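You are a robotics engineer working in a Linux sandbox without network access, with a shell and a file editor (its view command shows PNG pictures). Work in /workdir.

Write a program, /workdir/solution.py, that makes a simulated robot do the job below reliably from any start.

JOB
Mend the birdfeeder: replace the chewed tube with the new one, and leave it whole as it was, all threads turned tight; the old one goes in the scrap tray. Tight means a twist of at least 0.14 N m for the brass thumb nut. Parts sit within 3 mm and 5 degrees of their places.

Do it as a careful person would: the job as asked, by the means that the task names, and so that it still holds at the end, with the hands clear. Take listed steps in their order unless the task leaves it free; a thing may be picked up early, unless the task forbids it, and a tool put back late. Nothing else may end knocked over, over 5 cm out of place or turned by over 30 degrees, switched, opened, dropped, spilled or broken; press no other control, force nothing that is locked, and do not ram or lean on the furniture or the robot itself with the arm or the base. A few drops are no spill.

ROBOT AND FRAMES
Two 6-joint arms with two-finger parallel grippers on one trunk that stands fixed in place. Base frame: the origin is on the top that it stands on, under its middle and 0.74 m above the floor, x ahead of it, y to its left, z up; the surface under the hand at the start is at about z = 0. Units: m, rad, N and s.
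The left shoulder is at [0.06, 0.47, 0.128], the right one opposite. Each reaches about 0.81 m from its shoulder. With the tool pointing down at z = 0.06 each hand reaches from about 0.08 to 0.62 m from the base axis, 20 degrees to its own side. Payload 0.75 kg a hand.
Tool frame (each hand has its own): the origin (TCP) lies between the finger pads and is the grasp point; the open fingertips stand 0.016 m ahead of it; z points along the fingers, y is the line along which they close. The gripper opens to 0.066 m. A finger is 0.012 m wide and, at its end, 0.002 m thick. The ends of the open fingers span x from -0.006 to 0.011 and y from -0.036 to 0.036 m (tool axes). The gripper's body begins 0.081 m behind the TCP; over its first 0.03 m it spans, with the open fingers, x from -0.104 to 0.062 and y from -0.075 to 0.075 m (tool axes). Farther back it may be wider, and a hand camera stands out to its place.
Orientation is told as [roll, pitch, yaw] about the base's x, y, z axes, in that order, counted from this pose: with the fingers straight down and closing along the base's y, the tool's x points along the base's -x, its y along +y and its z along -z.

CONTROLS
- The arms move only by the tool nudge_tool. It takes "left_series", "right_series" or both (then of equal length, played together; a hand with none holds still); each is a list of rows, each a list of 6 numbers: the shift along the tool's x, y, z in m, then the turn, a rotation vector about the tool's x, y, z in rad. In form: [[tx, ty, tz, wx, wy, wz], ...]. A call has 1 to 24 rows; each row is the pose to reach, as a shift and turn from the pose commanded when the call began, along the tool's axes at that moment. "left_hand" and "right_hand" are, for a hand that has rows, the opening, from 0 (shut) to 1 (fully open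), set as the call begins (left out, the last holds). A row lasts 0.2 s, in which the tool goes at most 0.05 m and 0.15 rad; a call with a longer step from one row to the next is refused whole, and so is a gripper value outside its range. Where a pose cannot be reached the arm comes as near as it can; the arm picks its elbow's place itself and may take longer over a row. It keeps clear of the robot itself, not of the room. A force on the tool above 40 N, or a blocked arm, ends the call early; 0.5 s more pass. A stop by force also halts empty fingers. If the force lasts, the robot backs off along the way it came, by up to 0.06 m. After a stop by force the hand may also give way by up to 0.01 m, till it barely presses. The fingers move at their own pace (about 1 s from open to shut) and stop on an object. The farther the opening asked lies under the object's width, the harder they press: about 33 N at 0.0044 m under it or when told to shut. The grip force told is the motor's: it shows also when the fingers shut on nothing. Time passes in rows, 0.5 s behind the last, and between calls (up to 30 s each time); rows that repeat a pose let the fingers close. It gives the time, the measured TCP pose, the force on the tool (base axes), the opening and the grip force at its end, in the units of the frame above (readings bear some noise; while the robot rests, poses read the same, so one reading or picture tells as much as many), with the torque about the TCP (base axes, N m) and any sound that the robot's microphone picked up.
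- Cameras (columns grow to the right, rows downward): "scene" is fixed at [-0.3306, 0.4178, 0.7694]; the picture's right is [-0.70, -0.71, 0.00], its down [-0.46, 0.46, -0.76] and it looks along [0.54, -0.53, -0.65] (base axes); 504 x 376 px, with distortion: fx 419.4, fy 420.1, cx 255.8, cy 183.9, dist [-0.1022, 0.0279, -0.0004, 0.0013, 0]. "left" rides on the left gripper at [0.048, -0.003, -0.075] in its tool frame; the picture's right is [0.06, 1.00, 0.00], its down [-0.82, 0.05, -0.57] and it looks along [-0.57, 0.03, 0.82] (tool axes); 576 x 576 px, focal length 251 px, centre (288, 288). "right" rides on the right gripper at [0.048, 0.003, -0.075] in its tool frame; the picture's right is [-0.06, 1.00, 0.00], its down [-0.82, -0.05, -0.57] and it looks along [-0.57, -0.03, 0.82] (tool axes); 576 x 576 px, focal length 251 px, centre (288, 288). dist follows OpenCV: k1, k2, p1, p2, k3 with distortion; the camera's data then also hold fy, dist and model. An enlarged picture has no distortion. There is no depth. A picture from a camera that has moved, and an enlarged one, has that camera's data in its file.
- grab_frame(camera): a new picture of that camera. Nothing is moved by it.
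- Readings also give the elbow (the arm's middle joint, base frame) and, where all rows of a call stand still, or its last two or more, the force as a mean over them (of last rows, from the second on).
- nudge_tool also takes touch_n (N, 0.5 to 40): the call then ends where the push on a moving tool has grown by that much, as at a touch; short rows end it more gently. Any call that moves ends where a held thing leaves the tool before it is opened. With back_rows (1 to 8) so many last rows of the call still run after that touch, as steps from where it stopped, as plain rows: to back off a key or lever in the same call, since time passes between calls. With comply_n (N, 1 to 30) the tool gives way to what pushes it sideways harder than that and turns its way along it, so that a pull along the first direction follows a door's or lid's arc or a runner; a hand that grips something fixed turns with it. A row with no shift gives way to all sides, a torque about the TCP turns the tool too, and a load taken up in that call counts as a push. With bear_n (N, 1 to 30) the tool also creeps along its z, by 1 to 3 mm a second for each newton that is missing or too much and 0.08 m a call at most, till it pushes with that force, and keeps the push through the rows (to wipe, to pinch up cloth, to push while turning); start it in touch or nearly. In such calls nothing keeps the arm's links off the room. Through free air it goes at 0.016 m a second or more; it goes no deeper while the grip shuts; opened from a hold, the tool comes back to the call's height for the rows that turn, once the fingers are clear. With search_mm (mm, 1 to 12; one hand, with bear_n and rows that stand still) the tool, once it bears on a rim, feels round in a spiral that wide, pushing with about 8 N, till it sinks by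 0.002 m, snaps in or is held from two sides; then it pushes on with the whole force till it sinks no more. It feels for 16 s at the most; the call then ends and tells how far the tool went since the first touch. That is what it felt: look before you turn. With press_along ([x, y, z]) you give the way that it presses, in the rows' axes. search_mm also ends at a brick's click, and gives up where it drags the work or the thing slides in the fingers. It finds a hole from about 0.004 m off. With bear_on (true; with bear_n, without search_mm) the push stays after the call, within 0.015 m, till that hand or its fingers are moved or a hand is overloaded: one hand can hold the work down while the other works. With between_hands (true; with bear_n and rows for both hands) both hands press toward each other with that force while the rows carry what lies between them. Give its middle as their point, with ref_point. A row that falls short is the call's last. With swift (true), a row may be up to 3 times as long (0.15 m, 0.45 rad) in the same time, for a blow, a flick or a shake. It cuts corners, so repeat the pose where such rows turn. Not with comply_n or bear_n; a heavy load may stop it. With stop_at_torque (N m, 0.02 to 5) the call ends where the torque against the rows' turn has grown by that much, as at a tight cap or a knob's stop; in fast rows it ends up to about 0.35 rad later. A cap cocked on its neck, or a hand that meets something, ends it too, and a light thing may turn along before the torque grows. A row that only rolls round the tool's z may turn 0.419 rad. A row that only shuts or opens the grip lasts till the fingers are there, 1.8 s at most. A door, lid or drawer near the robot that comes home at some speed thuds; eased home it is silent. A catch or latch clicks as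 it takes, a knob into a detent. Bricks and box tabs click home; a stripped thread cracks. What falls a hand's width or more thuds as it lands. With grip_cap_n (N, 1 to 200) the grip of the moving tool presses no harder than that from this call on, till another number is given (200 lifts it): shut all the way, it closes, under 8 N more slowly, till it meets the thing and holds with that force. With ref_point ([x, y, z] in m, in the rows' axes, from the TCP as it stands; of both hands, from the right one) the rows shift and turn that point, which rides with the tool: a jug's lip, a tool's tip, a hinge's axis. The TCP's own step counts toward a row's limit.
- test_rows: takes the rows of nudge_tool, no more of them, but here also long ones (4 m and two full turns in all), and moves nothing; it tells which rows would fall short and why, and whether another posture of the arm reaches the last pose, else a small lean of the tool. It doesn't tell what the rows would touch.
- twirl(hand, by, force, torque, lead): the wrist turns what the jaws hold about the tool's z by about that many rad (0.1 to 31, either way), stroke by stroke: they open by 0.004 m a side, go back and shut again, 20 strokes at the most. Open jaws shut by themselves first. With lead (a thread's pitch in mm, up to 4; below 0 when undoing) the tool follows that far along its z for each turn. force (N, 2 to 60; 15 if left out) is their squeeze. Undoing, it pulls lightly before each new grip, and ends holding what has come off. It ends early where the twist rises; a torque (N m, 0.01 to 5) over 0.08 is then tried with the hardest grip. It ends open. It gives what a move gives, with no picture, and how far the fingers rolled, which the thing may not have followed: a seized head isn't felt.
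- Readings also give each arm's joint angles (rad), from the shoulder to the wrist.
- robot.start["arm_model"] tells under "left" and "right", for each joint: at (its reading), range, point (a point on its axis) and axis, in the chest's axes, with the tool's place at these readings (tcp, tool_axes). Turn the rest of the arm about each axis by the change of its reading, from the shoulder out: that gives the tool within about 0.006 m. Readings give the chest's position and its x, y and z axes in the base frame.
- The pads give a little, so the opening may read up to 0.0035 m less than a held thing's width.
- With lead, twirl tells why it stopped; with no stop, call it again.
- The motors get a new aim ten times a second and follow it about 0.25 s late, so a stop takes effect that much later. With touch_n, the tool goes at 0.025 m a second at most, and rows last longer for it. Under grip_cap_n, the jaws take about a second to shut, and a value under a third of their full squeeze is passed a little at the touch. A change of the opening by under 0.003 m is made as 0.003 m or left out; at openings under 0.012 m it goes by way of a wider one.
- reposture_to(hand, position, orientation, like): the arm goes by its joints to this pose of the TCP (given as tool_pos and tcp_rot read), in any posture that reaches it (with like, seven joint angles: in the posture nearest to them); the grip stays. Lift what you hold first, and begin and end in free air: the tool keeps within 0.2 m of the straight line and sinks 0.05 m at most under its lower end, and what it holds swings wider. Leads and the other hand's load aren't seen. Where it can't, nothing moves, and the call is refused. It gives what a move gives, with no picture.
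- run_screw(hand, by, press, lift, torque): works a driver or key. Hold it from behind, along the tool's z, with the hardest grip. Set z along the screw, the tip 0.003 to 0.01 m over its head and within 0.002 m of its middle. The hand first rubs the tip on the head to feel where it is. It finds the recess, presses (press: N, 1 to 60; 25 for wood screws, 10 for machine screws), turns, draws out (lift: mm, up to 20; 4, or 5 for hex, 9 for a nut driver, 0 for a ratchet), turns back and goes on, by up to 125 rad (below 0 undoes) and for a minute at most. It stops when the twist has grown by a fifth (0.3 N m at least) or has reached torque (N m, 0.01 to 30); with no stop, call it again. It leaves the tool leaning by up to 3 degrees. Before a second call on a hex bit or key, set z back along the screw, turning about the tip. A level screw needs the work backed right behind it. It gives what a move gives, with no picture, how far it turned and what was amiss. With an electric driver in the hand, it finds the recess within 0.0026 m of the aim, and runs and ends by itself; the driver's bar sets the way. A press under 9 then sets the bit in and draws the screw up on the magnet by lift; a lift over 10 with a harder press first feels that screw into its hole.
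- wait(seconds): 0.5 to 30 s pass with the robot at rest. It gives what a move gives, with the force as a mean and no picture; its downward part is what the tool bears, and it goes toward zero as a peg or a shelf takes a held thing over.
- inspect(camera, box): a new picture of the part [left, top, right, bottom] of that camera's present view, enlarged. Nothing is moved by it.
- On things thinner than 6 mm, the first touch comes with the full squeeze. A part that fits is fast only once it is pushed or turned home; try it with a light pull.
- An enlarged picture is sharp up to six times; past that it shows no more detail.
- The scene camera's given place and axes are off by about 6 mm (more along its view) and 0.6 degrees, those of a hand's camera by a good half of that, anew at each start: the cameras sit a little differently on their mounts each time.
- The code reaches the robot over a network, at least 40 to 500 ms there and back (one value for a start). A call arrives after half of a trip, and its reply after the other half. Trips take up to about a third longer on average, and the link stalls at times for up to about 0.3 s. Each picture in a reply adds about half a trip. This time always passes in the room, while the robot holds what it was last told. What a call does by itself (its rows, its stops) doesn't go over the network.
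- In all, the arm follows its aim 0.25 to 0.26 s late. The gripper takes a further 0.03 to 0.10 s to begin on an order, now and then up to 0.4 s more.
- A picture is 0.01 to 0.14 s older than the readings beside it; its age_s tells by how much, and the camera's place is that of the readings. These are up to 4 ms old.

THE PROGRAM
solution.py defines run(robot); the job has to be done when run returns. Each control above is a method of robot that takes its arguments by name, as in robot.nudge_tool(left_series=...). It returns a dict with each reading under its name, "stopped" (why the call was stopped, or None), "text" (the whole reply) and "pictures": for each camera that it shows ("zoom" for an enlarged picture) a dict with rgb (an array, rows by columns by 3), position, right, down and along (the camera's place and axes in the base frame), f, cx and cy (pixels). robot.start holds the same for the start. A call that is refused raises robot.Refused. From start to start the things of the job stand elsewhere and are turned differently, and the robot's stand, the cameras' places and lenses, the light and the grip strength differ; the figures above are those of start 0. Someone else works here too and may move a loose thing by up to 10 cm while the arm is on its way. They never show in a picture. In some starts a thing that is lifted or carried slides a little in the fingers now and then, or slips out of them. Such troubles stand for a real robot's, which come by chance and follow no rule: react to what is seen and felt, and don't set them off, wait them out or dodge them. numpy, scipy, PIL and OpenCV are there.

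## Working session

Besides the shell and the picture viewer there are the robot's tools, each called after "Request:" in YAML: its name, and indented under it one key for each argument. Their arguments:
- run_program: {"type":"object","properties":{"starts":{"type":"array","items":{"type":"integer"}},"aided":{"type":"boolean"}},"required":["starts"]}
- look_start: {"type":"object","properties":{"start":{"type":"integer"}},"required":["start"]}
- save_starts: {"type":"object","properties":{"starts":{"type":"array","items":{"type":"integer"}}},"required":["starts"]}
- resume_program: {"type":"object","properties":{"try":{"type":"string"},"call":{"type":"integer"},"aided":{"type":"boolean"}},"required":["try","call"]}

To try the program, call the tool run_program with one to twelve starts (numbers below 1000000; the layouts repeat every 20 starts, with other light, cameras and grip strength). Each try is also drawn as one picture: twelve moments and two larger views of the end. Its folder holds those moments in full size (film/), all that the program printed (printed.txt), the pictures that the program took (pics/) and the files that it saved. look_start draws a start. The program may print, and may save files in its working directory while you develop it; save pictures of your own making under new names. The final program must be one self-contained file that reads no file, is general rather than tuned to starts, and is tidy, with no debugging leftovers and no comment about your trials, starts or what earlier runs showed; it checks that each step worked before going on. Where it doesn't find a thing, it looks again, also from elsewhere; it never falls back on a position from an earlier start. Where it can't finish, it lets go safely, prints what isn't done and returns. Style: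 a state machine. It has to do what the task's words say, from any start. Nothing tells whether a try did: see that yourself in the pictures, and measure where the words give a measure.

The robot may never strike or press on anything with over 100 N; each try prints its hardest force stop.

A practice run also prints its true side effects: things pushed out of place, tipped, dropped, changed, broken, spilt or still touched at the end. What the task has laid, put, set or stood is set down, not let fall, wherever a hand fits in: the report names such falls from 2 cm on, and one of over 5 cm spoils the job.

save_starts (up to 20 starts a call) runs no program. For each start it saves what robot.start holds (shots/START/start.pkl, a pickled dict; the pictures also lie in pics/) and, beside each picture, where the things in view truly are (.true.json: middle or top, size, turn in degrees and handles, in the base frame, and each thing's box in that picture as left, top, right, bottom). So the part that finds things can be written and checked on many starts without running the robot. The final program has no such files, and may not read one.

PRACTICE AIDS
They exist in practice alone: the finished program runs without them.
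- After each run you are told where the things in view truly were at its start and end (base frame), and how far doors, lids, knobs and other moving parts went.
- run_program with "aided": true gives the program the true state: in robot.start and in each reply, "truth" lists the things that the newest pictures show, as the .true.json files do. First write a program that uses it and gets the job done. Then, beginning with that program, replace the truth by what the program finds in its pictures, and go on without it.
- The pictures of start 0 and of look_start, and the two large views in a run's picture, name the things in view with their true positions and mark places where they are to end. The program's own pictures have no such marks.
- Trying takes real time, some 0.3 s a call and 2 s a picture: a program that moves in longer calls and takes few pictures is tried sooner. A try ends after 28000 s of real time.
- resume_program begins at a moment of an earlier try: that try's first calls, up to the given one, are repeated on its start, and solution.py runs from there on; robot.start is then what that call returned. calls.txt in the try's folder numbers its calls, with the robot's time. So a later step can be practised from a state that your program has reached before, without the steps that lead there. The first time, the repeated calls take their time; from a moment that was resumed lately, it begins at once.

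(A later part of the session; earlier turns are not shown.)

```bash
cd /workdir/dev; wc -l src/*; cat src/10_geometry.py src/20_shapes.py
```

```text
  121 src/10_geometry.py
  204 src/20_shapes.py
   78 src/30_picture.py
  305 src/40_world.py
   29 src/45_table.py
  210 src/50_robot.py
  122 src/55_scout.py
   83 src/57_plan.py
  358 src/59_job.py
 1510 total
import collections
import contextlib
import copy
import enum

import cv2
import numpy as np
from numpy.linalg import inv, norm
from scipy.spatial.transform import Rotation

MM = 0.001
DEG = np.pi / 180
UP = np.array([0.0, 0.0, 1.0])
WIDE_OPEN = 0.066


# ---------------------------------------------------------------- geometry

def frame(position=(0, 0, 0), axes=np.eye(3)):
    pose = np.eye(4)
    pose[:3, :3], pose[:3, 3] = axes, position
    return pose


def turn(vector):
    return cv2.Rodrigues(np.asarray(vector, float))[0]


def twist(six):
    return frame(six[:3], turn(six[3:]))


def untwist(pose):
    return np.r_[pose[:3, 3], Rotation.from_matrix(pose[:3, :3]).as_rotvec()]


def apply(pose, points):
    return np.asarray(points, float) @ pose[:3, :3].T + pose[:3, 3]


def unit(vectors):
    return vectors / (norm(vectors, axis=-1, keepdims=True) + 1e-12)


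def squared_up(axes):
    u, _, vt = np.linalg.svd(axes)
    return u @ vt


def raised(pose, height):
    return frame(UP * height) @ pose


def wrapped(angle, period=2 * np.pi):
    return (angle + period / 2) % period - period / 2


def heading(vector):
    return np.arctan2(vector[1], vector[0])


def lean(pose):
    """The angle between a frame's z and the vertical."""
    return np.arccos(np.clip(pose[2, 2], -1, 1))


def upright(xy, z=0.0, yaw=0.0):
    return frame((xy[0], xy[1], z), turn(UP * yaw))


def hand_axes(yaw, pitch=0.0, roll=0.0):
    return Rotation.from_euler("xyz", (roll, pitch, yaw)).as_matrix() @ np.diag([-1.0, 1.0, -1.0])


def between(a, b, share):
    spin = untwist(b @ inv(a))[3:]
    return frame(a[:3, 3] + share * (b[:3, 3] - a[:3, 3]), turn(share * spin) @ a[:3, :3])


def grid(pitch, half):
    """Level shifts on a square grid."""
    steps = np.arange(-int(half / pitch), int(half / pitch) + 1) * pitch
    return np.stack(np.meshgrid(steps, steps, [0.0], indexing="ij"), -1).reshape(-1, 3)


YAWS = [upright((0, 0), yaw=yaw * DEG) for yaw in range(0, 360, 15)]


class Chain:
    """The kinematics of one arm."""

    def __init__(self, model, chest):
        self.live = [i for i, (low, high) in enumerate(model["range"]) if high > low]
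        self.limits = np.array(model["range"])[self.live]
        self.rest = np.array(model["at"])[self.live]
        self.points = np.array(model["point"])[self.live] + chest
        self.axes = unit(np.array(model["axis"])[self.live])
        self.tool = frame(np.add(model["tcp"], chest), squared_up(np.transpose(model["tool_axes"])))
        self.shoulder = self.points[1]

    def forward(self, joints):
        """The tool's pose, and each joint's point and axis."""
        pose, points, axes = np.eye(4), [], []
        for point, axis, angle in zip(self.points, self.axes, joints - self.rest):
            points.append(apply(pose, point))
            axes.append(pose[:3, :3] @ axis)
            spin = turn(axis * angle)
            pose = pose @ frame(point - spin @ point, spin)
        return pose @ self.tool, np.array(points), np.array(axes)

    def inverse(self, goal, joints):
        """The joint angles near the given ones that come closest to the goal."""
        for _ in range(40):
            pose, points, axes = self.forward(joints)
            miss = np.r_[goal[:3, 3] - pose[:3, 3], untwist(goal @ inv(pose))[3:]]
            if norm(miss) < 1e-6:
                break
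            rates = np.c_[np.cross(axes, pose[:3, 3] - points), axes]
            step = np.linalg.solve(rates @ rates.T + 1e-5 * np.eye(6), rates @ miss)
            joints = np.clip(joints + step / max(1, abs(step).max() / 0.4), *self.limits.T)
        return joints


# ---------------------------------------------------------------- the things

NAMES = {"dish": "feeder", "roof": "roof", "nut": "thumb nut", "old": "chewed tube", "new": "new tube",
         "tray": "scrap tray"}
TUBES = ("old", "new")

# Where each part has to end, in the order in which they get there.
PLACES = {"old": "tray", "new": "dish", "roof": "dish", "nut": "dish"}

Part = collections.namedtuple("Part", "seat entry width opening pinch height tolerance")

# For each part: the height of its seat in the dish, the height at which it meets what guides it there,
# its width and the fingers' opening, the point of the tool that goes to that height on its axis,
# and how exactly it has to be met.
PARTS = {
    "nut": Part(0.165, 0.171, 0.024, 0.040, (0, 0, 0.011), 0.0115, 0.0008),
    "roof": Part(0.119, 0.171, 0.028, 0.048, (0.0025, 0, 0.01), 0.04, 0.0012),
    "old": Part(0.006, 0.018, 0.054, WIDE_OPEN, (0.0025, 0, 0.002), 0.103, 0.002),
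    "new": Part(0.006, 0.018, 0.054, WIDE_OPEN, (0.0025, 0, 0.002), 0.103, 0.0012),
}


# ---------------------------------------------------------------- what the things look like
#
# An edge is a function of the eye's place in the thing's frame. It gives points, tangents and
# outward directions. It is listed with the picture channel in which it shows, and with +1 where
# that channel is higher inside than outside. Sizes here are in millimetres.

# The parts of a ring, by the cosine between its outward direction and the way to the eye.
ALL, NEAR, FAR, FACING = (-1, 1), (0, 1), (-0.85, 0), (0.15, 1)


def ring(radius, z, part=ALL, count=48):
    angles = np.arange(count) * 2 * np.pi / count
    out = np.c_[np.cos(angles), np.sin(angles), np.zeros(count)]
    points, tangents = (out * radius + UP * z) * MM, np.cross(UP, out)

    def edge(eye):
        cos = (unit(eye - points) * out).sum(1)
        keep = (cos >= part[0]) & (cos <= part[1])
        return points[keep], tangents[keep], (out - np.sign(cos)[:, None] * UP)[keep]
    return edge


def rim(radius, z, way, count=48):
    """The outline of a cylinder's upper (way 1) or lower (way -1) end."""
    far, near = ring(radius, z, (-1, 0), count), ring(radius, z, NEAR, count)

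    def edge(eye):
        points, tangents, outward = (far if way * (eye[2] - z * MM) > 0 else near)(eye)
        return points, tangents, outward * (1, 1, 0) + way * UP
    return edge


def flanks(radius, start, end, count=8):
    """The two outlines of a cylinder."""
    middles = np.linspace(start, end, count) * MM
    along = unit(middles[-1] - middles[0])

    def edge(eye):
        toward = eye - middles[0] - along * ((eye - middles[0]) @ along)
        cos = radius * MM / (norm(toward) + 1e-9)
        if cos > 0.9:
            return (np.zeros((0, 3)),) * 3
        across = np.cross(along, unit(toward)) * np.sqrt(1 - cos ** 2)
        out = np.repeat([cos * unit(toward) + across, cos * unit(toward) - across], count, 0)
        return np.tile(middles, (2, 1)) + radius * MM * out, np.tile(along, (2 * count, 1)), out
    return edge


def sides(radius, low, high, count=8):
    return flanks(radius, (0, 0, low), (0, 0, high), count)


def line(start, end, outward, count=10):
    points = np.linspace(start, end, count) * MM
    along = unit(points[-1] - points[0])
    return lambda eye: (points, np.tile(along, (count, 1)), np.tile(outward, (count, 1)).astype(float))


def wall(distance, length, outward):
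    """The outline of one of the tray's walls: its foot from outside, its top from inside."""
    middle, half = np.multiply(outward, distance), np.cross(UP, outward) * length / 2
    foot, top = (line(middle - half + UP * z, middle + half + UP * z, outward, 16) for z in (0, 40))
    return lambda eye: (foot if eye @ outward > distance * MM else top)(eye)


def port(radius, x, count=16):
    """A circle of the feeding port in a tube's side."""
    angles = np.arange(count) * 2 * np.pi / count
    out, middle = np.c_[np.zeros(count), np.cos(angles), np.sin(angles)], np.array([x, 0, 72]) * MM

    def edge(eye):
        shown = out[:count * (unit(eye - middle)[0] * np.sign(x) > 0.45)]
        return middle + shown * radius * MM, np.cross((1, 0, 0), shown), shown
    return edge


def tube(band_channel, sign):
    return [(ring(28, 120), "light", 1), (ring(25, 120), "light", -1), (sides(28, 26, 108), "any", 1),
            (ring(28, 112, FACING), band_channel, sign), (ring(28, 22, FACING, 32), band_channel, -sign),
            (ring(28, 14, FACING, 32), band_channel, sign)]


PERCHES = [edge for end in (1, -1) for edge in ((flanks(2.9, (end * 32, 0, 46.5), (end * 59, 0, 46.5), 7), "any", 1),
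                                                (port(8.4, end * 31.5), "light", -1))]
EDGES = {
    "dish": [(ring(78, 22, FAR, 72), "green", 1), (ring(78, 22, NEAR, 72), "any", 1),
             (ring(74, 22, FAR, 72), "light", -1), (ring(34, 18, NEAR), "light", 1),
             (sides(3, 60, 160, 12), "any", 1), (sides(3, 166, 168.6, 4), "any", 1)],
    "roof": [(ring(65, 7, NEAR, 72), "orange", 1), (ring(65, 9, FAR, 72), "orange", 1),
             (ring(15, 30, NEAR, 32), "any", 1), (ring(15, 46, NEAR, 32), "any", 1),
             (sides(15, 33, 44, 5), "any", 1)],
    "nut": [(ring(12.8, 16.5, FAR), "brass", 1), (ring(12.8, 16.5, NEAR), "light", 1),
            (ring(12.8, 0, NEAR), "brass", 1), (sides(13, 3, 14, 5), "brass", 1)],
    "old": tube("light", -1),
    "new": tube("green", 1),
    "tray": [(wall(*sizes, way), "blue", 1) for sizes, ways in (((90, 140), ((1, 0, 0), (-1, 0, 0))),
                                                                ((85, 150), ((0, 1, 0), (0, -1, 0))))
             for way in ways],
}

# The edges of the parts that may come to lie on their side, when they do.
LYING_EDGES = {
    "nut": [(rim(12.6, 16.5, 1), "brass", 1), (rim(12.6, 0, -1), "brass", 1), (sides(13, 2, 14.5, 12), "brass", 1)],
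    **{thing: EDGES[thing] + [(rim(28, 0, -1), "any", 1), (sides(28, 3, 100), "any", 1)] for thing in TUBES},
}

# The solids that hide what lies behind them: (low, high, radius below, radius above).
SOLIDS = {
    "dish": [],
    "roof": [(7, 9, 65, 65), (9, 30, 65, 15), (30, 46, 15, 15)],
    "nut": [(0, 16, 12.8, 12.8), (16, 19, 12, 4), (19, 38, 6, 6)],
    "old": [(0, 120, 28, 28)],
    "new": [(0, 120, 28, 28)],
    "tray": [],
}

# Each thing's radius and height, and the pitch of the grid on which it is searched for, in metres.
SIZES = {"dish": (0.078, 0.171), "roof": (0.065, 0.046), "nut": (0.013, 0.038),
         "old": (0.061, 0.12), "new": (0.061, 0.12), "tray": (0.12, 0.04)}
SEARCH_PITCH = {"dish": 0.005, "roof": 0.005, "nut": 0.003, "old": 0.003, "new": 0.003, "tray": 0.01}

# Each part's colour: the bounds of log(red / green) and of log(green / blue), and the heights on its axis that show it.
COLOURS = {
    "roof": ((0.4, 0.2), (2.0, 2.0), (9, 20, 30)),
    "nut": ((0.1, 0.65), (0.7, 3.0), (3, 7, 10, 14, 23, 31, 35)),
    "old": ((-0.05, 0.42), (0.48, 1.15), (30, 40, 50, 90, 100)),
    "new": ((-0.15, -0.1), (0.22, 0.28), (30, 40, 50, 90, 100)),
}

# How many times rougher than the turned parts an outline is.
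ROUGHNESS = {"tray": 15}

# One fingertip in the tool's frame, counted from its pad: the inner and the outer front corner,
# the back corner, and the ways along which the front and the back outline leave them.
TIP_FRONT, TIP_OUTER, TIP_BACK = np.array([[8.1, 0, 16], [8.1, 1.8, 16], [-1.5, -0.2, 16]])
FRONT_WAY, BACK_WAY = np.array([[0.2055, 0.425, -1], [-0.367, 0.101, -1]])


def middle_of(thing, pose):
    return apply(pose, UP * SIZES[thing][1] / 2)


def tipped(thing, angle):
    """The pose of a part that rests over the origin, tipped by that angle about its x."""
    radius = SOLIDS[thing][0][2] * MM
    return frame(np.sin(angle) * np.array([0, SIZES[thing][1] / 2, radius]), turn((angle, 0, 0)))


def lying(pose):
    return lean(pose) > 45 * DEG


def finger_edges(gap):
    edges = []
    for side in (1, -1):
        def place(point):
            return (point + (0, gap / MM / 2, 0)) * (1, side, 1)
        tip = TIP_BACK - TIP_FRONT
        edges += [line(place(TIP_OUTER + FRONT_WAY), place(TIP_OUTER + 14 * FRONT_WAY), (1, 0, 0)),
                  line(place(TIP_FRONT + 0.15 * tip), place(TIP_FRONT + 0.85 * tip), (0, -side, 0), 6),
                  line(place(TIP_BACK + 2 * BACK_WAY), place(TIP_BACK + 25 * BACK_WAY), (0, -side, 0))]
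    return [(edge, "light", -1) for edge in edges]


def hidden(points, eye, solids, margin):
    """Which points lie behind the solids, grown by the margin, as seen from the eye."""
    out = np.zeros(len(points), bool)
    ray = eye - points
    climb = np.where(abs(ray[:, 2]) < 1e-9, 1e-9, ray[:, 2])
    for low, high, below, above in np.reshape(solids, (-1, 4)) * MM:
        ends = (np.array([[low], [high]]) + min(margin, MM) / 2 * np.array([[-1], [1]]) - points[:, 2]) / climb
        first, last = np.maximum(ends.min(0), 0), np.minimum(ends.max(0), 1)
        slope = (above - below) / (high - low)
        r0, r1 = below + margin + slope * (points[:, 2] - low), slope * climb
        a = (ray[:, :2] ** 2).sum(1) - r1 ** 2
        b = (points[:, :2] * ray[:, :2]).sum(1) - r0 * r1
        c = (points[:, :2] ** 2).sum(1) - r0 ** 2
        for t in (first, last, np.clip(-b / (a + 1e-15), first, last)):
            out |= (last > first) & (a * t * t + 2 * b * t + c < 0)
    return out
```

```bash
cd /workdir/dev; cat src/30_picture.py src/40_world.py src/45_table.py
```

```text
# ---------------------------------------------------------------- pictures

class Picture:
    """A picture, its colour channels and the readings that go with it."""

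    def __init__(self, camera, data, joints, gap):
        self.camera, self.joints, self.gap = camera, joints, gap
        self.f, self.centre = data["f"], np.array([data["cx"], data["cy"]]) - 0.5
        self.told = self.pose_in(data)
        rgb = np.asarray(data["rgb"], np.float32)
        if data.get("dist") is not None and np.any(data["dist"]):
            lens = np.array([[self.f, 0, self.centre[0]], [0, data["fy"], self.centre[1]], [0, 0, 1]])
            plain = np.array([[self.f, 0, self.centre[0]], [0, self.f, self.centre[1]], [0, 0, 1]])
            rgb = cv2.undistort(rgb, lens, np.asarray(data["dist"], float), None, plain)
        self.size = np.array(rgb.shape[1::-1])
        self.rgb = cv2.GaussianBlur(rgb, (0, 0), 0.9)
        logs = np.log(self.rgb + 6)
        red, green, blue = np.moveaxis(logs, 2, 0)
        self.channels = {
            "orange": np.clip((red - green - 0.2) / 0.4, 0, 1),
            "green": np.clip((green - red + 0.05) / 0.4, 0, 1),
            "brass": np.clip((green - blue - 0.45) / 0.7, 0, 1),
            "blue": blue - red,
            "light": 1.5 * np.log(self.rgb.mean(2) + 6),
            "any": 0.7 * logs,
            "hue": np.dstack([red - green, green - blue]),
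        }

    @staticmethod
    def pose_in(data):
        return frame(data["position"], squared_up(np.c_[data["right"], data["down"], data["along"]]))

    def pixels(self, points):
        return self.centre + self.f * points[..., :2] / np.maximum(points[..., 2:], 1e-3)

    def shows(self, pixels, border=3):
        return ((pixels > border) & (pixels < self.size - 1 - border)).all(-1)

    @staticmethod
    def sample(image, pixels):
        return cv2.remap(image, pixels.astype(np.float32), None, cv2.INTER_LINEAR,
                         borderMode=cv2.BORDER_REPLICATE)

    def coloured(self, low, high):
        """1 on and just round the pixels whose hue lies within the bounds, 0 elsewhere."""
        width = 2 * int(self.f / 220) + 1
        return cv2.dilate(cv2.inRange(self.channels["hue"], low, high), np.ones((width, width))) / np.float32(255)

    def contrast(self, pixels, normals, channel, sign, reach):
        """How clearly the channel steps down across each pixel, from 0 to 1."""
        image = self.channels[channel]
        drop = sign * (self.sample(image, pixels - reach * normals) - self.sample(image, pixels + reach * normals))
        clearness = np.clip(0.5 * norm(drop, axis=2), 0, 0.12) if channel == "any" else np.clip(drop, -0.1, 0.2)
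        return clearness / 0.2 * self.shows(pixels)

    def steps(self, pixels, normals, channel, sign, reach, keep=4):
        """The places along each normal where the channel steps down, and how clear each step is."""
        offsets = np.arange(-reach - 1, reach + 1.1, 0.5)
        track = pixels[:, None] + offsets[None, :, None] * normals[:, None]
        beside = (normals[:, ::-1] * (1, -1))[:, None]

        def slope(image):
            profile = sum(self.sample(image, track + k * beside) for k in (-2, -1, 0, 1, 2)) / 5
            return profile[:, :-4] - profile[:, 4:]
        drop, change, offsets = sign * slope(self.channels[channel]), norm(slope(self.rgb), axis=2), offsets[2:-2]
        if channel == "any":
            drop = norm(drop, axis=2)
        peaks = drop[:, 1:-1] * ((drop[:, 1:-1] > drop[:, :-2]) & (drop[:, 1:-1] >= drop[:, 2:]))
        best = np.argsort(-peaks, 1)[:, :keep]
        rows = np.arange(len(pixels))[:, None]
        clearness = np.clip((peaks[rows, best] - 0.04) / 0.2, 0, 1)
        around = np.clip(best[..., None] + 1 + np.arange(-3, 4), 1, len(offsets) - 2)
        at = np.take_along_axis(around, change[rows[..., None], around].argmax(2)[..., None], 2)[..., 0]
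        before, top, after = change[rows, at - 1], change[rows, at], change[rows, at + 1]
        shift = np.clip(0.5 * (before - after) / np.minimum(before - 2 * top + after, -1e-6), -1, 1)
        return offsets[at] + 0.5 * shift, clearness


# ---------------------------------------------------------------- what is where

HANDS = ("left", "right")


def spread(xy, z, tilt=0.0, yaw=0.0):
    """Standard deviations of a pose, from millimetres and degrees."""
    return np.array([xy * MM, xy * MM, z * MM, tilt * DEG, tilt * DEG, yaw * DEG])


ARM_ERRORS = {"joints": np.array([0.7, 0.7, 0.7, 2, 2, 2]) * DEG, "sag": np.array([0, 0.02, 0.02, 0.02, 0.03, 0]),
              "camera": spread(2.2, 4.5, 0.3, 0.3)}
ERRORS = {**{f"{hand} {what}": ARM_ERRORS[what] for hand in HANDS for what in ARM_ERRORS},
          "scene camera": spread(5, 9, 0.5, 0.5)}
BLOCKS = [*ERRORS, "tremor", *EDGES]


class World:
    """One Kalman filter over the things' poses and the errors of the arms and the cameras.

    Every picture is fitted with the things' edges, so the robot calibrates itself as it works.
    A thing's pose is kept relative to its holder: the table (None), another thing or a hand.
    """

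    def __init__(self, start):
        self.chains = {hand: Chain(start["arm_model"][hand], start["chest position"]) for hand in HANDS}
        self.joints = {hand: self.chains[hand].rest for hand in HANDS}
        self.gaps = {hand: start[f"{hand}_finger_gap"] for hand in HANDS}
        self.mounts = {hand: inv(self.chains[hand].tool) @ Picture.pose_in(start["pictures"][hand])
                       for hand in HANDS}
        self.block = {name: slice(6 * i, 6 * i + 6) for i, name in enumerate(BLOCKS)}
        self.x = np.zeros(6 * len(BLOCKS))
        self.cov = np.zeros((len(self.x),) * 2)
        self.random = np.random.default_rng(0)
        self.forget()

    def forget(self):
        self.holder, self.base, self.perches_known = {}, {}, set()
        for name in BLOCKS:
            self.reset(name, ERRORS.get(name, np.zeros(6)))

    def doubt(self, share):
        """Allow for what was learnt of the arms and cameras being partly wrong."""
        for name, deviations in ERRORS.items():
            self.loosen(name, share * deviations)

    def trial(self):
        """A copy in which to try out a guess."""
        trial = copy.copy(self)
        for name in ("x", "cov", "holder", "base", "perches_known"):
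            setattr(trial, name, getattr(self, name).copy())
        return trial

    def adopt(self, trial):
        vars(self).update(vars(trial))

    def reset(self, name, deviations):
        block = self.block[name]
        self.x[block] = self.cov[block, :] = self.cov[:, block] = 0
        self.cov[block, block] = np.diag(np.square(deviations))

    def put(self, thing, pose, deviations, holder=None):
        """Start a thing's estimate afresh."""
        self.holder[thing], self.base[thing] = holder, inv(self.pose(holder)) @ pose
        self.reset(thing, deviations)

    def held_by(self, holder):
        return [thing for thing in self.holder if self.holder[thing] == holder]

    def loosen(self, thing, deviations):
        """Allow for the thing having moved by that much."""
        block = self.block[thing]
        self.cov[block, block] += np.diag(np.square(deviations))

    def joint_error(self, hand, joints, x=None):
        x = self.x if x is None else x
        pose, points, axes = self.chains[hand].forward(joints)
        lever = np.cross(axes, pose[:3, 3] - points)[:, 2]
        return x[self.block[f"{hand} joints"]] - x[self.block[f"{hand} sag"]] * lever

    def pose(self, name, x=None, picture=None):
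        """The true pose of a thing or a hand."""
        x = self.x if x is None else x
        if name is None:
            return np.eye(4)
        if name not in HANDS:
            return self.pose(self.holder[name], x, picture) @ self.base[name] @ twist(x[self.block[name]])
        joints = (picture or self).joints[name]
        pose = self.chains[name].forward(joints + self.joint_error(name, joints, x))[0]
        return pose @ twist(x[self.block["tremor"]]) if picture and picture.camera == name else pose

    def camera(self, name, x=None, picture=None):
        x = self.x if x is None else x
        told = self.pose(name, x, picture) @ self.mounts[name] if name in HANDS else picture.told
        return told @ twist(x[self.block[f"{name} camera"]])

    def picture(self, camera, data):
        return Picture(camera, data, dict(self.joints), self.gaps.get(camera))

    def views(self, picture, things, x):
        """The things' poses in the camera's frame."""
        back = inv(self.camera(picture.camera, x, picture))
        return [back @ self.pose(thing, x, picture) for thing in things]

    def behind_fingers(self, picture, pixels, x):
        out = np.zeros(pixels.shape[:-1], bool)
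        if picture.camera in HANDS:
            tool, = self.views(picture, [picture.camera], x)
            corners = np.array([TIP_OUTER + 70 * FRONT_WAY, TIP_OUTER, TIP_FRONT, TIP_BACK,
                                TIP_BACK + 70 * BACK_WAY]) * MM + (0, picture.gap / 2, 0)
            for side in (1, -1):
                outline = picture.pixels(apply(tool, corners * (1, side, 1)))
                inward = side * unit(np.diff(outline, axis=0))[:, ::-1] * (1, -1)
                depth = ((pixels[..., None, :] - outline[:-1]) * inward).sum(-1).min(-1)
                out |= depth > -3 - 0.008 * picture.f
        return out

    def edges_of(self, thing, picture):
        """A tube's perches count only once it is known which way they point."""
        if thing in HANDS:
            return finger_edges(picture.gap)
        fallen = thing in LYING_EDGES and lying(self.pose(thing))
        return (LYING_EDGES if fallen else EDGES)[thing] + PERCHES * (thing in self.perches_known)

    def outline(self, picture, things, x, only=None):
        """The edges that should show, each with how its points move as its thing's view does."""
        others = {name: view for name, view in zip(self.holder, self.views(picture, self.holder, x))}
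        edges = []
        for index, (thing, view) in enumerate(zip(things, self.views(picture, things, x))):
            for shape, channel, sign in only or self.edges_of(thing, picture):
                points, tangents, outward = shape(inv(view)[:3, 3])
                seen = apply(view, points)
                pixels = picture.pixels(seen)
                keep = picture.shows(pixels) & (seen[:, 2] > 0.02)
                if thing not in HANDS:
                    keep &= ~self.behind_fingers(picture, pixels, x)
                    for other, pose in others.items():
                        back = inv(pose)
                        margin = -0.6 * MM if other == thing else 0.6 * MM
                        keep &= ~hidden(apply(back, seen), back[:3, 3], SOLIDS[other], margin)
                if keep.sum() < 3:
                    continue
                along = picture.pixels(apply(view, points + 1e-4 * tangents)) - pixels
                away = picture.pixels(apply(view, points + 1e-4 * outward)) - pixels
                normals = unit(along[:, ::-1] * (1, -1))
                normals *= np.sign((normals * away).sum(1))[:, None]
                slant = -(normals * seen[:, :2]).sum(1) / seen[:, 2]
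                push = picture.f / seen[:, 2:] * np.c_[normals, slant]
                edges.append({"thing": index, "channel": channel, "sign": sign, "pixels": pixels[keep],
                              "normals": normals[keep], "rates": np.c_[push, np.cross(seen, push)][keep],
                              "scale": ROUGHNESS.get(thing, 1) * MM * picture.f / seen[keep, 2],
                              "seen": seen[keep]})
        return edges

    def view_rates(self, picture, things, x):
        """How each thing's pose in the camera's frame changes with the state."""
        backs = [inv(view) for view in self.views(picture, things, x)]
        names = {picture.camera, "tremor"}
        for name in things:
            while name is not None:
                names.add(name)
                name = self.holder.get(name)
        rates = np.zeros((len(things), 6, len(x)))
        for i in range(len(x)):
            if BLOCKS[i // 6].split()[0] in names and self.cov[i, i] > 0:
                for k, view in enumerate(self.views(picture, things, x + 1e-6 * np.eye(len(x))[i])):
                    change = view @ backs[k] / 1e-6
                    rates[k, :, i] = *change[:3, 3], change[2, 1], change[0, 2], change[1, 0]
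        return rates

    def likeliest(self, rates, places, clearness, noise, count=120):
        """A particle search for the state, of unit prior, that best explains the steps found."""
        _, sizes, ways = np.linalg.svd(rates / noise[:, None], full_matrices=False)
        ways = ways[:max(1, (sizes > 1).sum())]
        means = np.zeros((count, len(ways)))
        covs = np.tile(np.eye(len(ways)), (count, 1, 1))
        weights, each = np.ones(count), np.arange(count)
        for i in self.random.permutation(len(rates))[:240]:
            row = ways @ rates[i]
            pull = covs @ row
            variance = pull @ row + noise[i] ** 2
            misses = places[i] - (means @ row)[:, None]
            odds = clearness[i] * np.exp(-0.5 * misses ** 2 / variance[:, None]) / np.sqrt(variance)[:, None]
            odds = np.cumsum(np.c_[odds, np.full(count, 0.04 / noise[i])], 1)
            choice = (odds < self.random.random(count)[:, None] * odds[:, -1:]).sum(1)
            gain = pull * ((choice < misses.shape[1]) / variance)[:, None]
            means += gain * misses[each, np.minimum(choice, misses.shape[1] - 1)][:, None]
            covs -= gain[:, :, None] * pull[:, None, :]
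            weights *= np.sqrt(odds[:, -1])
            weights /= weights.sum()
            if (weights ** 2).sum() > 4 / count:
                drawn = self.random.choice(count, count, p=weights)
                means, covs, weights = means[drawn], covs[drawn], np.ones(count)
        return means[weights.argmax()] @ ways

    def match(self, picture, things):
        """Fit the things' edges: the new state, its covariance and the share found of each thing."""
        self.reset("tremor", spread(0.3, 0.35, 0.08, 0.08))
        values, vectors = np.linalg.eigh(self.cov)
        root = (vectors * np.sqrt(np.maximum(values, 0)))[:, values > 1e-14]
        state, size = np.zeros(root.shape[1]), root.shape[1]
        for stage, doubt in enumerate((1, 0.3, 0, 0)):
            x = self.x + root @ state
            edges = self.outline(picture, things, x)
            if not edges:
                return self.x, self.cov, dict.fromkeys(things, 0.0)
            if stage < 3:
                moves = self.view_rates(picture, things, x) @ root
            for edge in edges:
                edge["rates"] = edge["rates"] @ moves[edge["thing"]]
                reach = int(min(4 + 0.4 * edge["scale"].max() + 3 * doubt * norm(edge["rates"], axis=1).max(), 90))
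                edge["places"], edge["clearness"] = picture.steps(
                    edge["pixels"], edge["normals"], edge["channel"], edge["sign"], reach)
            rates, places, clearness, scale = (np.concatenate([edge[key] for edge in edges])
                                               for key in ("rates", "places", "clearness", "scale"))
            noise = np.hypot(0.7, 0.2 * scale)
            if doubt:
                state = state + doubt * self.likeliest(
                    doubt * rates, places, clearness, np.hypot(noise, 0.06 * doubt * norm(rates, axis=1)))
                continue
            # Each edge may also seem shifted outward as a whole, by blur and shading.
            member = np.repeat(np.arange(len(edges)), [len(edge["scale"]) for edge in edges])
            rates = np.c_[rates, np.eye(len(edges))[member] * np.hypot(0.25, 0.08 * scale)[:, None]]
            prior, step = np.r_[state, np.zeros(len(edges))], np.zeros(rates.shape[1])
            for _ in range(6):
                misses = (places - (rates @ step)[:, None]) / noise[:, None]
                merit = np.sqrt(clearness) * np.maximum(1 - (misses / 3) ** 2, 0) ** 2
                weight = merit.max(1) / noise ** 2
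                chosen = places[np.arange(len(places)), merit.argmax(1)]
                sure = np.eye(len(step)) + rates.T @ (rates * weight[:, None])
                step = np.linalg.solve(sure, rates.T @ (weight * chosen) - prior)
            state = state + step[:size]
        owner = np.array([edge["thing"] for edge in edges])[member]
        found = merit.max(1) > 0.3
        shares = {thing: found[owner == k].sum() / max(16, (owner == k).sum()) for k, thing in enumerate(things)}
        DEBUG.matched(picture, edges, chosen, found, shares)
        return self.x + root @ state, root @ inv(sure)[:size, :size] @ root.T, shares

    def see(self, picture, things, least=0.45):
        """Update from a picture. Gives the things that were really there."""
        things = list(things)
        while things:
            x, cov, shares = self.match(picture, things)
            worst = min(things, key=shares.get)
            if shares[worst] >= least:
                self.x, self.cov = x, cov
                break
            things.remove(worst)
        return things

    def glimpse(self, picture, thing, pose):
        """Update from the thing showing in the picture about where it would at that pose."""
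        expected = middle_of(thing, self.views(picture, [thing], self.x)[0])
        ray = unit(middle_of(thing, inv(self.camera(picture.camera, picture=picture)) @ pose))
        moves, = self.view_rates(picture, [thing], self.x)
        rates = np.cross(ray, moves[:3].T + np.cross(moves[3:].T, expected)).T
        gain = self.cov @ rates.T @ inv(rates @ self.cov @ rates.T + (1.5 * SEARCH_PITCH[thing]) ** 2 * np.eye(3))
        self.x, self.cov = self.x - gain @ np.cross(ray, expected), self.cov - gain @ rates @ self.cov

    def find_perches(self, pictures, thing):
        """Turn a tube's estimate about its axis to where its perches show."""
        pose, block = self.pose(thing), self.block[thing]
        spins = [upright((0, 0), yaw=yaw) for yaw in np.arange(-90, 90, 2) * DEG]
        scores = sum(self.scan(picture, [thing], [pose @ spin for spin in spins], np.zeros((1, 3)), 2 * MM, PERCHES)
                     for picture in pictures)
        DEBUG.note("   perches", np.round(scores[::3, 0] * 100))
        spin, change = spins[scores.argmax()], np.eye(len(self.x))
        change[block, block] = np.kron(np.eye(2), spin[:3, :3].T)
        self.base[thing], self.x, self.cov = self.base[thing] @ spin, change @ self.x, change @ self.cov @ change.T
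        self.loosen(thing, spread(0, 0, 0, 5))
        self.perches_known.add(thing)

    def scan(self, picture, things, poses, shifts, reach, only=None):
        """How well edges and colour agree with the first thing at each of the poses, shifted by each of the shifts."""
        thing, eye = things[0], self.camera(picture.camera, picture=picture)
        shifts = (shifts @ eye[:3, :3])[:, None]
        *bounds, heights = COLOURS.get(thing, ((-9, -9), (9, 9), (0,)))
        coloured = picture.coloured(*bounds)
        trial, scores = self.trial(), np.zeros((len(poses), len(shifts)))
        for score, pose in zip(scores, poses):
            middle = middle_of(thing, inv(eye) @ pose)
            if middle[2] < 0.03 or not picture.shows(picture.pixels(middle), -20):
                continue
            spots = apply(inv(eye) @ pose, np.outer(heights, UP) * MM)
            tint = picture.sample(coloured, picture.pixels(spots + shifts)).mean(1)
            likely = tint > 0.35
            if not likely.any():
                continue
            trial.put(thing, pose, np.zeros(6))
            trial.perches_known, count = set(TUBES) if lying(pose) else set(), 0
            for edge in trial.outline(picture, things, trial.x, only):
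                across = np.maximum(reach * picture.f / edge["seen"][:, 2], 1.3)[:, None]
                score[likely] += picture.contrast(picture.pixels(edge["seen"] + shifts[likely]), edge["normals"],
                                                  edge["channel"], edge["sign"], across).sum(1)
                count += len(across)
            score *= tint / (max(count, 50) + 10)
        return scores

    def candidates(self, picture, thing, poses, pitch, half):
        """Each of the poses, shifted on a grid to where it fits best, with its score. The best come first."""
        shifts = grid(pitch, half)
        scores = self.scan(picture, [thing] + self.held_by(thing), poses, shifts, 0.65 * pitch)
        return [(scores[i].max(), frame(shifts[scores[i].argmax()]) @ poses[i]) for i in np.argsort(-scores.max(1))]


class Table:
    """A map of the table's top: how far it was seen bare all round each of its cells."""

    PITCH = 0.01

    def __init__(self, world, pictures):
        self.cells = grid(self.PITCH, 0.8)
        sheet = self.cells.reshape(int(np.sqrt(len(self.cells))), -1, 3)
        bare = np.any([self.bare_in(world, picture, sheet) for picture in pictures], 0).astype(np.uint8)
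        self.room = self.PITCH * cv2.distanceTransform(cv2.medianBlur(bare, 3), cv2.DIST_L2, 5).ravel()

    @staticmethod
    def bare_in(world, picture, cells):
        """The cells that look smooth and have the colour that prevails in front of the robot."""
        seen = apply(inv(world.camera(picture.camera, picture=picture)), cells)
        pixels = picture.pixels(seen)
        colours = cv2.GaussianBlur(picture.channels["any"], (0, 0), 1.2)
        grain = cv2.morphologyEx(colours, cv2.MORPH_GRADIENT, np.ones((3, 3))).max(2)
        smooth = (picture.shows(pixels) & (seen[..., 2] > 0.05) & (picture.sample(grain, pixels) < 0.042)
                  & ~world.behind_fingers(picture, pixels, world.x))
        in_front = smooth & (abs(cells[..., 0] - 0.17) < 0.15) & (abs(cells[..., 1]) < 0.55)
        if not in_front.any():
            return in_front
        colours = picture.sample(colours, pixels)
        colours -= np.median(colours[in_front], 0)
        shade = colours.mean(2)
        return smooth & (norm(colours - shade[..., None], axis=2) < 0.05) & (shade > -0.35) & (shade < 0.2)
```

```bash
cd /workdir/dev; cat src/50_robot.py src/55_scout.py src/57_plan.py
```

```text
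# ---------------------------------------------------------------- the robot

class Trouble(Exception):
    """A step did not work. The message tells what is wrong."""


class Missing(Trouble):
    """A thing is not where it was."""

    def __init__(self, thing):
        super().__init__(f"the {NAMES[thing]} is not where it was")
        self.thing = thing


class Rig:
    """The robot's calls, with the readings and the pictures fed to the world."""

    def __init__(self, robot):
        self.robot, self.readings = robot, dict(robot.start)
        self.world = World(robot.start)
        self.whole = {camera: self.world.picture(camera, data) for camera, data in robot.start["pictures"].items()}
        self.arms = {hand: Arm(self, hand) for hand in HANDS}

    def call(self, control, **arguments):
        reply = getattr(self.robot, control)(**arguments)
        self.readings.update(reply)
        for hand in HANDS:
            if f"{hand}_tool_pos" in reply:
                chain = self.world.chains[hand]
                tool = frame(reply[f"{hand}_tool_pos"], hand_axes(*reply[f"{hand}_tcp_rot"][::-1]))
                self.world.joints[hand] = chain.inverse(tool, np.array(reply[f"{hand}_joint angles"])[chain.live])
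                self.world.gaps[hand] = reply[f"{hand}_finger_gap"]
        DEBUG.called(self, control, arguments, reply)
        return reply

    def picture(self, camera, centre=None, radius=0.0):
        """A new picture: the whole view, or the part that shows the given ball."""
        if centre is None:
            return self.world.picture(camera, self.call("grab_frame", camera=camera)["pictures"][camera])
        whole = self.whole[camera]
        eye = self.world.camera(camera, picture=None if camera in HANDS else whole)
        ball = centre + radius * unit(np.mgrid[-1:2, -1:2, -1:2].reshape(3, -1).T)
        pixels = np.clip(whole.pixels(apply(inv(eye), ball)), 0, whole.size)
        half = np.minimum(max(np.ptp(pixels, axis=0).max(), whole.size.max() / 5), whole.size) / 2
        middle = np.clip((pixels.min(0) + pixels.max(0)) / 2, half, whole.size - half)
        box = [int(round(value)) for value in (*(middle - half), *(middle + half))]
        return self.world.picture(camera, self.call("inspect", camera=camera, box=box)["pictures"]["zoom"])


class Arm:
    """Moves one hand to true poses, through the arm's errors and the play that friction gives it."""

    def __init__(self, rig, hand):
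        self.rig, self.world, self.hand = rig, rig.world, hand
        self.chain = self.world.chains[hand]
        self.aim = self.at_ease()

    @property
    def joints(self):
        return self.world.joints[self.hand]

    @property
    def pose(self):
        return self.world.pose(self.hand)

    @property
    def gap(self):
        return self.world.gaps[self.hand]

    @property
    def rolled(self):
        return self.joints[5] * np.sign(self.chain.axes[5] @ self.chain.tool[:3, 2])

    def facing(self, position):
        """The hand's yaw at that place with the wrist unturned."""
        return heading(position[:2] - self.chain.shoulder[:2])

    def over(self, position, roll=0.0, tilt=0.0):
        """The pose at that place with the fingers tilted away from the shoulder and the wrist rolled."""
        return frame(position, hand_axes(self.facing(position), -tilt) @ turn(UP * roll))

    def wrist(self, pose):
        return apply(pose, (0, 0, -0.2)) - self.chain.shoulder

    def play_limits(self, joints):
        """Where each joint rests, from its aim, after it has turned up and after it has turned down."""
        stretch = norm(self.wrist(self.chain.forward(joints)[0])[:2]) - 0.35
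        return (1e-3 * np.array([-3, -0.7 + 25 * stretch, 1.5, -1.8, -4.5, -3.5]),
                1e-3 * np.array([1.1, 32 + 103 * stretch, 17, 2, 3, 3.2]))

    def at_ease(self, joints=None):
        """The motors' aim with which the joints rest at these readings and friction bears nothing."""
        joints = self.joints if joints is None else joints
        up, down = self.play_limits(joints)
        return joints - up - (down - up) * (0.5, 0.58, 0.55, 0.5, 0.5, 0.5)

    def joints_for(self, pose, near=None):
        """The readings at which the hand truly has this pose, or None if it is out of reach."""
        joints = self.chain.inverse(pose, self.joints if near is None else near)
        if norm(untwist(inv(pose) @ self.chain.forward(joints)[0])) > 5e-3:
            return None
        return joints - self.world.joint_error(self.hand, joints)

    def path(self, *goals, step=0.03):
        """The joint readings along straight lines through the goals."""
        path, pose = [self.joints], self.pose
        for goal in goals:
            way = untwist(inv(pose) @ goal)
            count = int(max(norm(way[:3]) / step, norm(way[3:]) / 0.125)) + 1
            for i in range(count):
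                path.append(self.joints_for(between(pose, goal, (i + 1) / count), path[-1]))
                if path[-1] is None:
                    raise Trouble(f"the {self.hand} hand cannot reach its goal")
            pose = goal
        return path[1:]

    def move(self, *goals, step=0.03, **options):
        self.follow(self.path(*goals, step=step), **options)

    def travel(self, goal, height, **options):
        """Rise to that height, cross over with the wrist turning the way it can, and sink to the goal."""
        first, last = (raised(pose, max(height - pose[2, 3], 0)) for pose in (self.pose, goal))
        plain = self.chain.rest * (1, 1, 1, 0, 1, 0)
        plain[0] += self.chain.axes[0, 2] * (self.facing(goal[:3, 3]) - self.facing(self.chain.tool[:3, 3]))
        halfway = self.chain.forward((self.joints + self.chain.inverse(last, plain)) / 2)[0]
        halfway[:3, 3] = (first[:3, 3] + last[:3, 3]) / 2
        self.move(first, halfway, last, goal, **options)

    def follow(self, path, gap=None, bear=False, **options):
        """Pass through these joint readings, taking up the play wherever a joint starts or turns round.

        The aim ends in the middle of the play, where the arm does not creep, unless it is to bear on.
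        """
        reached, marks = self.joints, [self.aim]
        play = reached - self.aim
        for joints in path:
            going = abs(joints - reached) > 7e-4
            play = np.where(going, np.where(joints > reached, *self.play_limits(joints)), play)
            reached = np.where(going, joints, reached)
            marks.append(reached - play)
        if not bear:
            marks += marks[-1:] * min(len(path), 2) + [self.at_ease(reached)]
        aims = [self.chain.forward(marks[0])[0]]
        for mark in marks[1:]:
            last, aim = aims[-1], self.chain.forward(mark)[0]
            way = untwist(inv(last) @ aim)
            count = int(max(norm(way[:3]) / 0.048, norm(way[3:]) / 0.145)) + 1
            aims += [between(last, aim, (i + 1) / count) for i in range(count)]
        while len(aims) > 1:
            count = len(aims) - 1 if len(aims) <= 25 else min(24, len(aims) - 9)
            stopped = self.rows([untwist(inv(aims[0]) @ aim) for aim in aims[1:count + 1]], gap, **options)
            if stopped:
                raise Trouble(f"the {self.hand} hand was stopped: {stopped}")
            aims = aims[count:]
        if not bear:
            if abs(self.joints - reached).max() > 0.12:
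                self.aim = self.at_ease()
                raise Trouble(f"the {self.hand} hand fell short of its goal")
            self.aim += 0.4 * (self.at_ease() - self.aim)

    def ease(self):
        """Stop bearing on."""
        self.follow([])

    def run_up(self, joints):
        """Readings that differ from these in every joint and have the hand straight above."""
        pose, points, axes = self.chain.forward(joints)
        sideways = np.cross(axes, pose[:3, 3] - points)[:, :2].T
        change = np.array([0, -0.03, -0.03, -0.033, 0, 0.03])
        change[[0, 4]] = np.clip(np.linalg.pinv(sideways[:, [0, 4]]) @ -sideways @ change, (0.012, 0.022), 0.09)
        return joints + change

    def settle(self, goal, tolerance, point=(0, 0, 0), tries=5):
        """Come down on the goal until that point of the tool's frame rests at its place.

        Joints that hardly turn stick and jump, so every joint is given a run-up. Tells whether it moved.
        """
        for attempt in range(tries):
            miss = apply(self.pose, point) - apply(goal, point)
            DEBUG.note("   miss", miss * 1e3)
            if norm(miss * (1, 1, 0.6)) < tolerance * 1.12 ** attempt and norm(untwist(inv(goal) @ self.pose)) < 0.04:
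                return attempt > 0
            joints = self.path(goal)[-1]
            self.follow(list(np.linspace(self.run_up(joints), joints, 8)))
        return True

    def rows(self, rows, gap=None, **options):
        """Play rows as they are."""
        if gap is not None:
            options[f"{self.hand}_hand"] = min(gap / WIDE_OPEN, 1.0)
        options[f"{self.hand}_series"] = np.round(rows, 6).tolist()
        stopped = self.rig.call("nudge_tool", **options)["stopped"]
        start = self.chain.forward(self.aim)[0]
        for row in rows:
            self.aim = self.chain.inverse(start @ twist(row), self.aim)
        if stopped:
            self.aim = self.at_ease()
        return stopped

    def roll(self, angle, step=0.4, **options):
        """Turn about the fingers' direction; a positive angle screws down."""
        count = int(abs(angle) / step) + 1
        return self.rows([[0, 0, 0, 0, 0, angle * (i + 1) / count] for i in range(count)], **options)

    def grip(self, gap, force=200):
        """Set the fingers, wait for them and give the opening they came to."""
        self.rows(np.zeros((2, 6)), gap, grip_cap_n=force)
        return self.gap


# ---------------------------------------------------------------- finding things

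CAMERAS = HANDS + ("scene",)
TILE = 0.06
LEAST_SCORE = {"dish": 0.5, "roof": 0.35, "nut": 0.25, "old": 0.28, "new": 0.28, "tray": 0.55}

# Where the left hand goes to look round. The right hand mirrors it.
LOOKOUTS = np.array([[0.12, 0.27, 0.3], [0.27, 0.42, 0.31], [0.25, 0.2, 0.31], [0.03, 0.28, 0.3], [0.22, 0.58, 0.31]])


def attitudes(thing):
    """The ways in which a thing may stand."""
    return [upright((0, 0), yaw=yaw * DEG) for yaw in (range(-40, 50, 10) if thing == "tray" else [0])]


def fallen_attitudes(thing, step, rolls=(0,)):
    """The ways in which a thing may lie."""
    return [upright((0, 0), yaw=yaw * DEG) @ tipped(thing, 90 * DEG) @ upright((0, 0), yaw=roll * DEG)
            for yaw in range(0, 360, step) for roll in rolls if thing in LYING_EDGES]


def leeway(thing, pose):
    """How far from a sighting a thing may be. A part may rest on another thing's rim."""
    if thing not in PARTS:
        return spread(40, 0.2) if thing == "dish" else spread(40, 1, 0, 6)
    height, tilt = (2, 3) if thing == "nut" else (7, 7)
    if lying(pose):
        return np.array([40 * MM, height * MM, 40 * MM, tilt * DEG, 8 * DEG, 0])
    return spread(40, height, tilt)


class Scout:
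    """Takes the pictures that keep the world up to date."""

    def __init__(self, rig):
        self.rig, self.world = rig, rig.world

    def look(self, camera, things, least=0.45):
        """Enlarge the first of the things and fit them all. Gives those that were seen."""
        return self.world.see(self.close_up(camera, things[0], self.world.pose(things[0])), things, least)

    def close_up(self, camera, thing, pose):
        radius, height = SIZES[thing]
        return self.rig.picture(camera, middle_of(thing, pose), np.hypot(radius, height / 2) + 0.02)

    def go_to(self, lookout, arms=None):
        for arm in arms or self.rig.arms.values():
            arm.visit(arm.over(lookout * (1, arm.side, 1)), lookout[2])

    def sightings(self, pictures, thing, resting, pitch):
        """The likeliest places of the thing in these pictures, best first: (pose, picture)."""
        tiles = [tile for tile in grid(TILE, 0.7) if -0.15 < tile[0] < 0.55]
        poses = [frame(tile) @ attitude for tile in tiles for attitude in resting]
        if thing in PARTS:
            poses.append(raised(self.world.pose("dish"), PARTS[thing].seat))
        last = self.world.pose(thing if thing in self.world.holder else "dish")[:2, 3]
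        found = []
        for picture in pictures:
            places = []
            for score, pose in self.world.candidates(picture, thing, poses, pitch, 0.52 * TILE):
                place = middle_of(thing, pose)
                if score > LEAST_SCORE[thing] and all(norm(place - other) > 0.04 for other in places):
                    places.append(place)
                    found.append((score - 0.4 * max(norm(place[:2] - last), 0.3), pose, picture))
        found.sort(key=lambda sighting: -sighting[0])
        DEBUG.sighted(thing, found)
        return [sighting[1:] for sighting in found]

    def examine(self, thing, pose, camera):
        """Enlarge a sighting and try all attitudes. Gives the better sighting, or None."""
        picture, (radius, _) = self.close_up(camera, thing, pose), SIZES[thing]
        resting = attitudes(thing) + fallen_attitudes(thing, 6, (-22, 0, 22) if thing in TUBES else (0,))
        poses = [pose] + [upright(middle_of(thing, pose)) @ attitude for attitude in resting]
        pitch = min(SEARCH_PITCH[thing], radius / 8)
        score, pose = self.world.candidates(picture, thing, poses, pitch, radius / 3 + 0.02)[0]
        DEBUG.sighted(thing, [(score, pose, picture)])
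        return (pose, picture) if score > LEAST_SCORE[thing] else None

    def overlook(self, thing, pose):
        """Examine a sighting from above. The second view also tells a part from a picture of one."""
        place = middle_of(thing, pose)[:2] + self.world.random.normal(0, 0.02, 2)
        arm = min(self.rig.arms.values(), key=lambda arm: norm(arm.chain.shoulder[:2] - place))
        before, way = arm.pose, place - arm.chain.shoulder[:2]
        spots = arm.chain.shoulder[:2] + np.outer(np.linspace(0.18, 0.4, 23), unit(way))
        spot = min(spots[norm(spots, axis=1) > 0.18], key=lambda spot: norm(spot - place))
        arm.visit(arm.over(np.r_[spot, 0.3]), 0.3)
        sighting = self.examine(thing, pose, arm.hand)
        arm.visit(before, 0.3)
        return sighting

    def accept(self, thing, pose, picture):
        """Fit the thing's edges at a sighting, and believe it if they are there."""
        trial = self.world.trial()
        trial.put(thing, pose, leeway(thing, pose))
        trial.perches_known.discard(thing)
        trial.glimpse(picture, thing, pose)
        if thing not in trial.see(picture, [thing] + trial.held_by(thing), least=0.55):
            return False
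        if thing in TUBES:
            trial.find_perches([picture], thing)
        self.world.adopt(trial)
        return True

    def find(self, thing):
        """Search the whole table, from one lookout after the other, for the thing standing and then lying."""
        pitch = SEARCH_PITCH[thing]
        searches = [(attitudes(thing), pitch)]
        if thing in LYING_EDGES:
            searches.append((fallen_attitudes(thing, 15), pitch * (1 + (thing in TUBES))))
        for lookout in LOOKOUTS:
            self.go_to(lookout)
            pictures = [self.rig.picture(camera) for camera in CAMERAS]
            for search in searches:
                for pose, picture in self.sightings(pictures, thing, *search)[:4]:
                    sighting = self.examine(thing, pose, picture.camera)
                    if sighting and thing in PARTS:
                        sighting = self.overlook(thing, sighting[0])
                    if sighting and self.accept(thing, *sighting):
                        return
        raise Trouble(f"the {NAMES[thing]} cannot be found")


# ---------------------------------------------------------------- choosing grasps and places

OVER_THE_ROD = 0.187
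WRIST_REACH = 0.582
HAND_BODY = np.array([[-0.11, -0.075, -0.2], [0.065, 0.075, -0.072]])


def rings(radius, heights):
    """Points on a cylinder."""
    return np.array([spin[:3, 0] * radius + UP * z for spin in YAWS for z in heights])


class Planner:
    """Chooses grasps and parking places that leave the hand room."""

    def __init__(self, world, table):
        self.world, self.table = world, table

    def obstacles(self, carried):
        """Points of the robot's trunk and shoulders, the rod and the other things."""
        points = [rings(0.04, np.arange(0, 0.5, 0.05)), apply(self.world.pose("dish"), rings(0, (0.06, 0.12, 0.171)))]
        points += [rings(0.07, (-0.1, -0.03, 0.04)) + chain.shoulder for chain in self.world.chains.values()]
        points += [apply(self.world.pose(thing), rings(radius, np.linspace(low, high, 3)) * MM)
                   for thing in self.world.holder if thing != carried for low, high, _, radius in SOLIDS[thing]]
        return np.concatenate(points)

    def efforts(self, arm, thing, poses, lift, roll=0.0):
        """How awkward it is for the hand to take each of the poses and to rise from it."""
        obstacles = self.obstacles(thing)
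        near = norm(self.table.cells[:, :2] - poses[0][:2, 3], axis=1) < 0.2
        clutter = self.table.cells[near & (self.table.room == 0)] + UP * 0.14
        corners = np.stack(np.meshgrid(*HAND_BODY.T), -1).reshape(-1, 3)
        efforts = []
        for pose in poses:
            def distances(points):
                local = apply(inv(pose), points)
                return np.maximum(HAND_BODY[0] - local, local - HAND_BODY[1]).max(1)
            room = min(distances(obstacles).min(), apply(pose, corners)[:, 2].min())
            stretch = max(norm(arm.wrist(raised(pose, height))) for height in (0, lift))
            spin = untwist(inv(arm.over(pose[:3, 3], roll)) @ pose)[3:]
            slant = np.arccos(np.clip(-pose[2, 2], -1, 1))
            efforts.append(np.inf if room < 0 or stretch > WRIST_REACH else
                           norm(spin) + 4 * slant + 200 * max(0.025 - room, 0) + 0.02 * (distances(clutter) < 0).sum())
        return np.array(efforts)

    def grasp(self, arm, thing, goals, tilts):
        """The easiest pose of the hand on the thing with which it can also be brought to one of the goals."""
        part, pose = PARTS[thing], self.world.pose(thing)
        grasps = [frame(UP * part.height) @ spin @ frame(axes=hand_axes(0, -tilt * DEG)) @ inv(frame(part.pinch))
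                  for tilt in tilts for spin in YAWS]
        taking = self.efforts(arm, thing, [pose @ grasp for grasp in grasps], OVER_THE_ROD - pose[2, 3])
        best, choice = np.inf, None
        for i in np.argsort(taking):
            if taking[i] < best:
                effort = taking[i] + self.placing(arm, thing, grasps[i], goals)[0]
                if effort < best:
                    best, choice = effort, grasps[i]
        if choice is None:
            raise Trouble(f"there is no way to carry the {NAMES[thing]}")
        return choice

    def placing(self, arm, thing, grasp, goals, roll=0.0):
        """The easiest of the goals for a thing held so, with its effort."""
        efforts = self.efforts(arm, thing, [goal @ grasp for goal in goals], OVER_THE_ROD - goals[0][2, 3], roll)
        return efforts.min(), goals[efforts.argmin()]

    def parking(self, arm, thing):
        """A bare place within the arm's easy reach. The nut leaves one for the roof."""
        cells, margin = self.table.cells, np.minimum(self.table.room - 0.07, 0.05)
        for other in self.world.held_by(None):
            if other != thing:
                apart = norm(cells[:, :2] - self.world.pose(other)[:2, 3], axis=1)
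                margin = np.minimum(margin, apart - SIZES[other][0] - 0.08)
        stretch = norm(cells[:, :2] - arm.chain.shoulder[:2], axis=1)
        usable = (abs(stretch - 0.31) < 0.11) & (cells[:, 0] > 0.12) & (abs(cells[:, 1]) < 0.57) & (margin > -0.03)
        if not usable.any():
            raise Trouble(f"there is no room for the {NAMES[thing]}")
        cells, margin = cells[usable], (margin - 0.01 * abs(cells[:, 1]))[usable]
        if thing == "nut":
            margin = np.minimum(margin, np.minimum(margin, norm(cells[:, None] - cells, axis=2) - 0.1).max(1))
        return cells[margin.argmax()]
```

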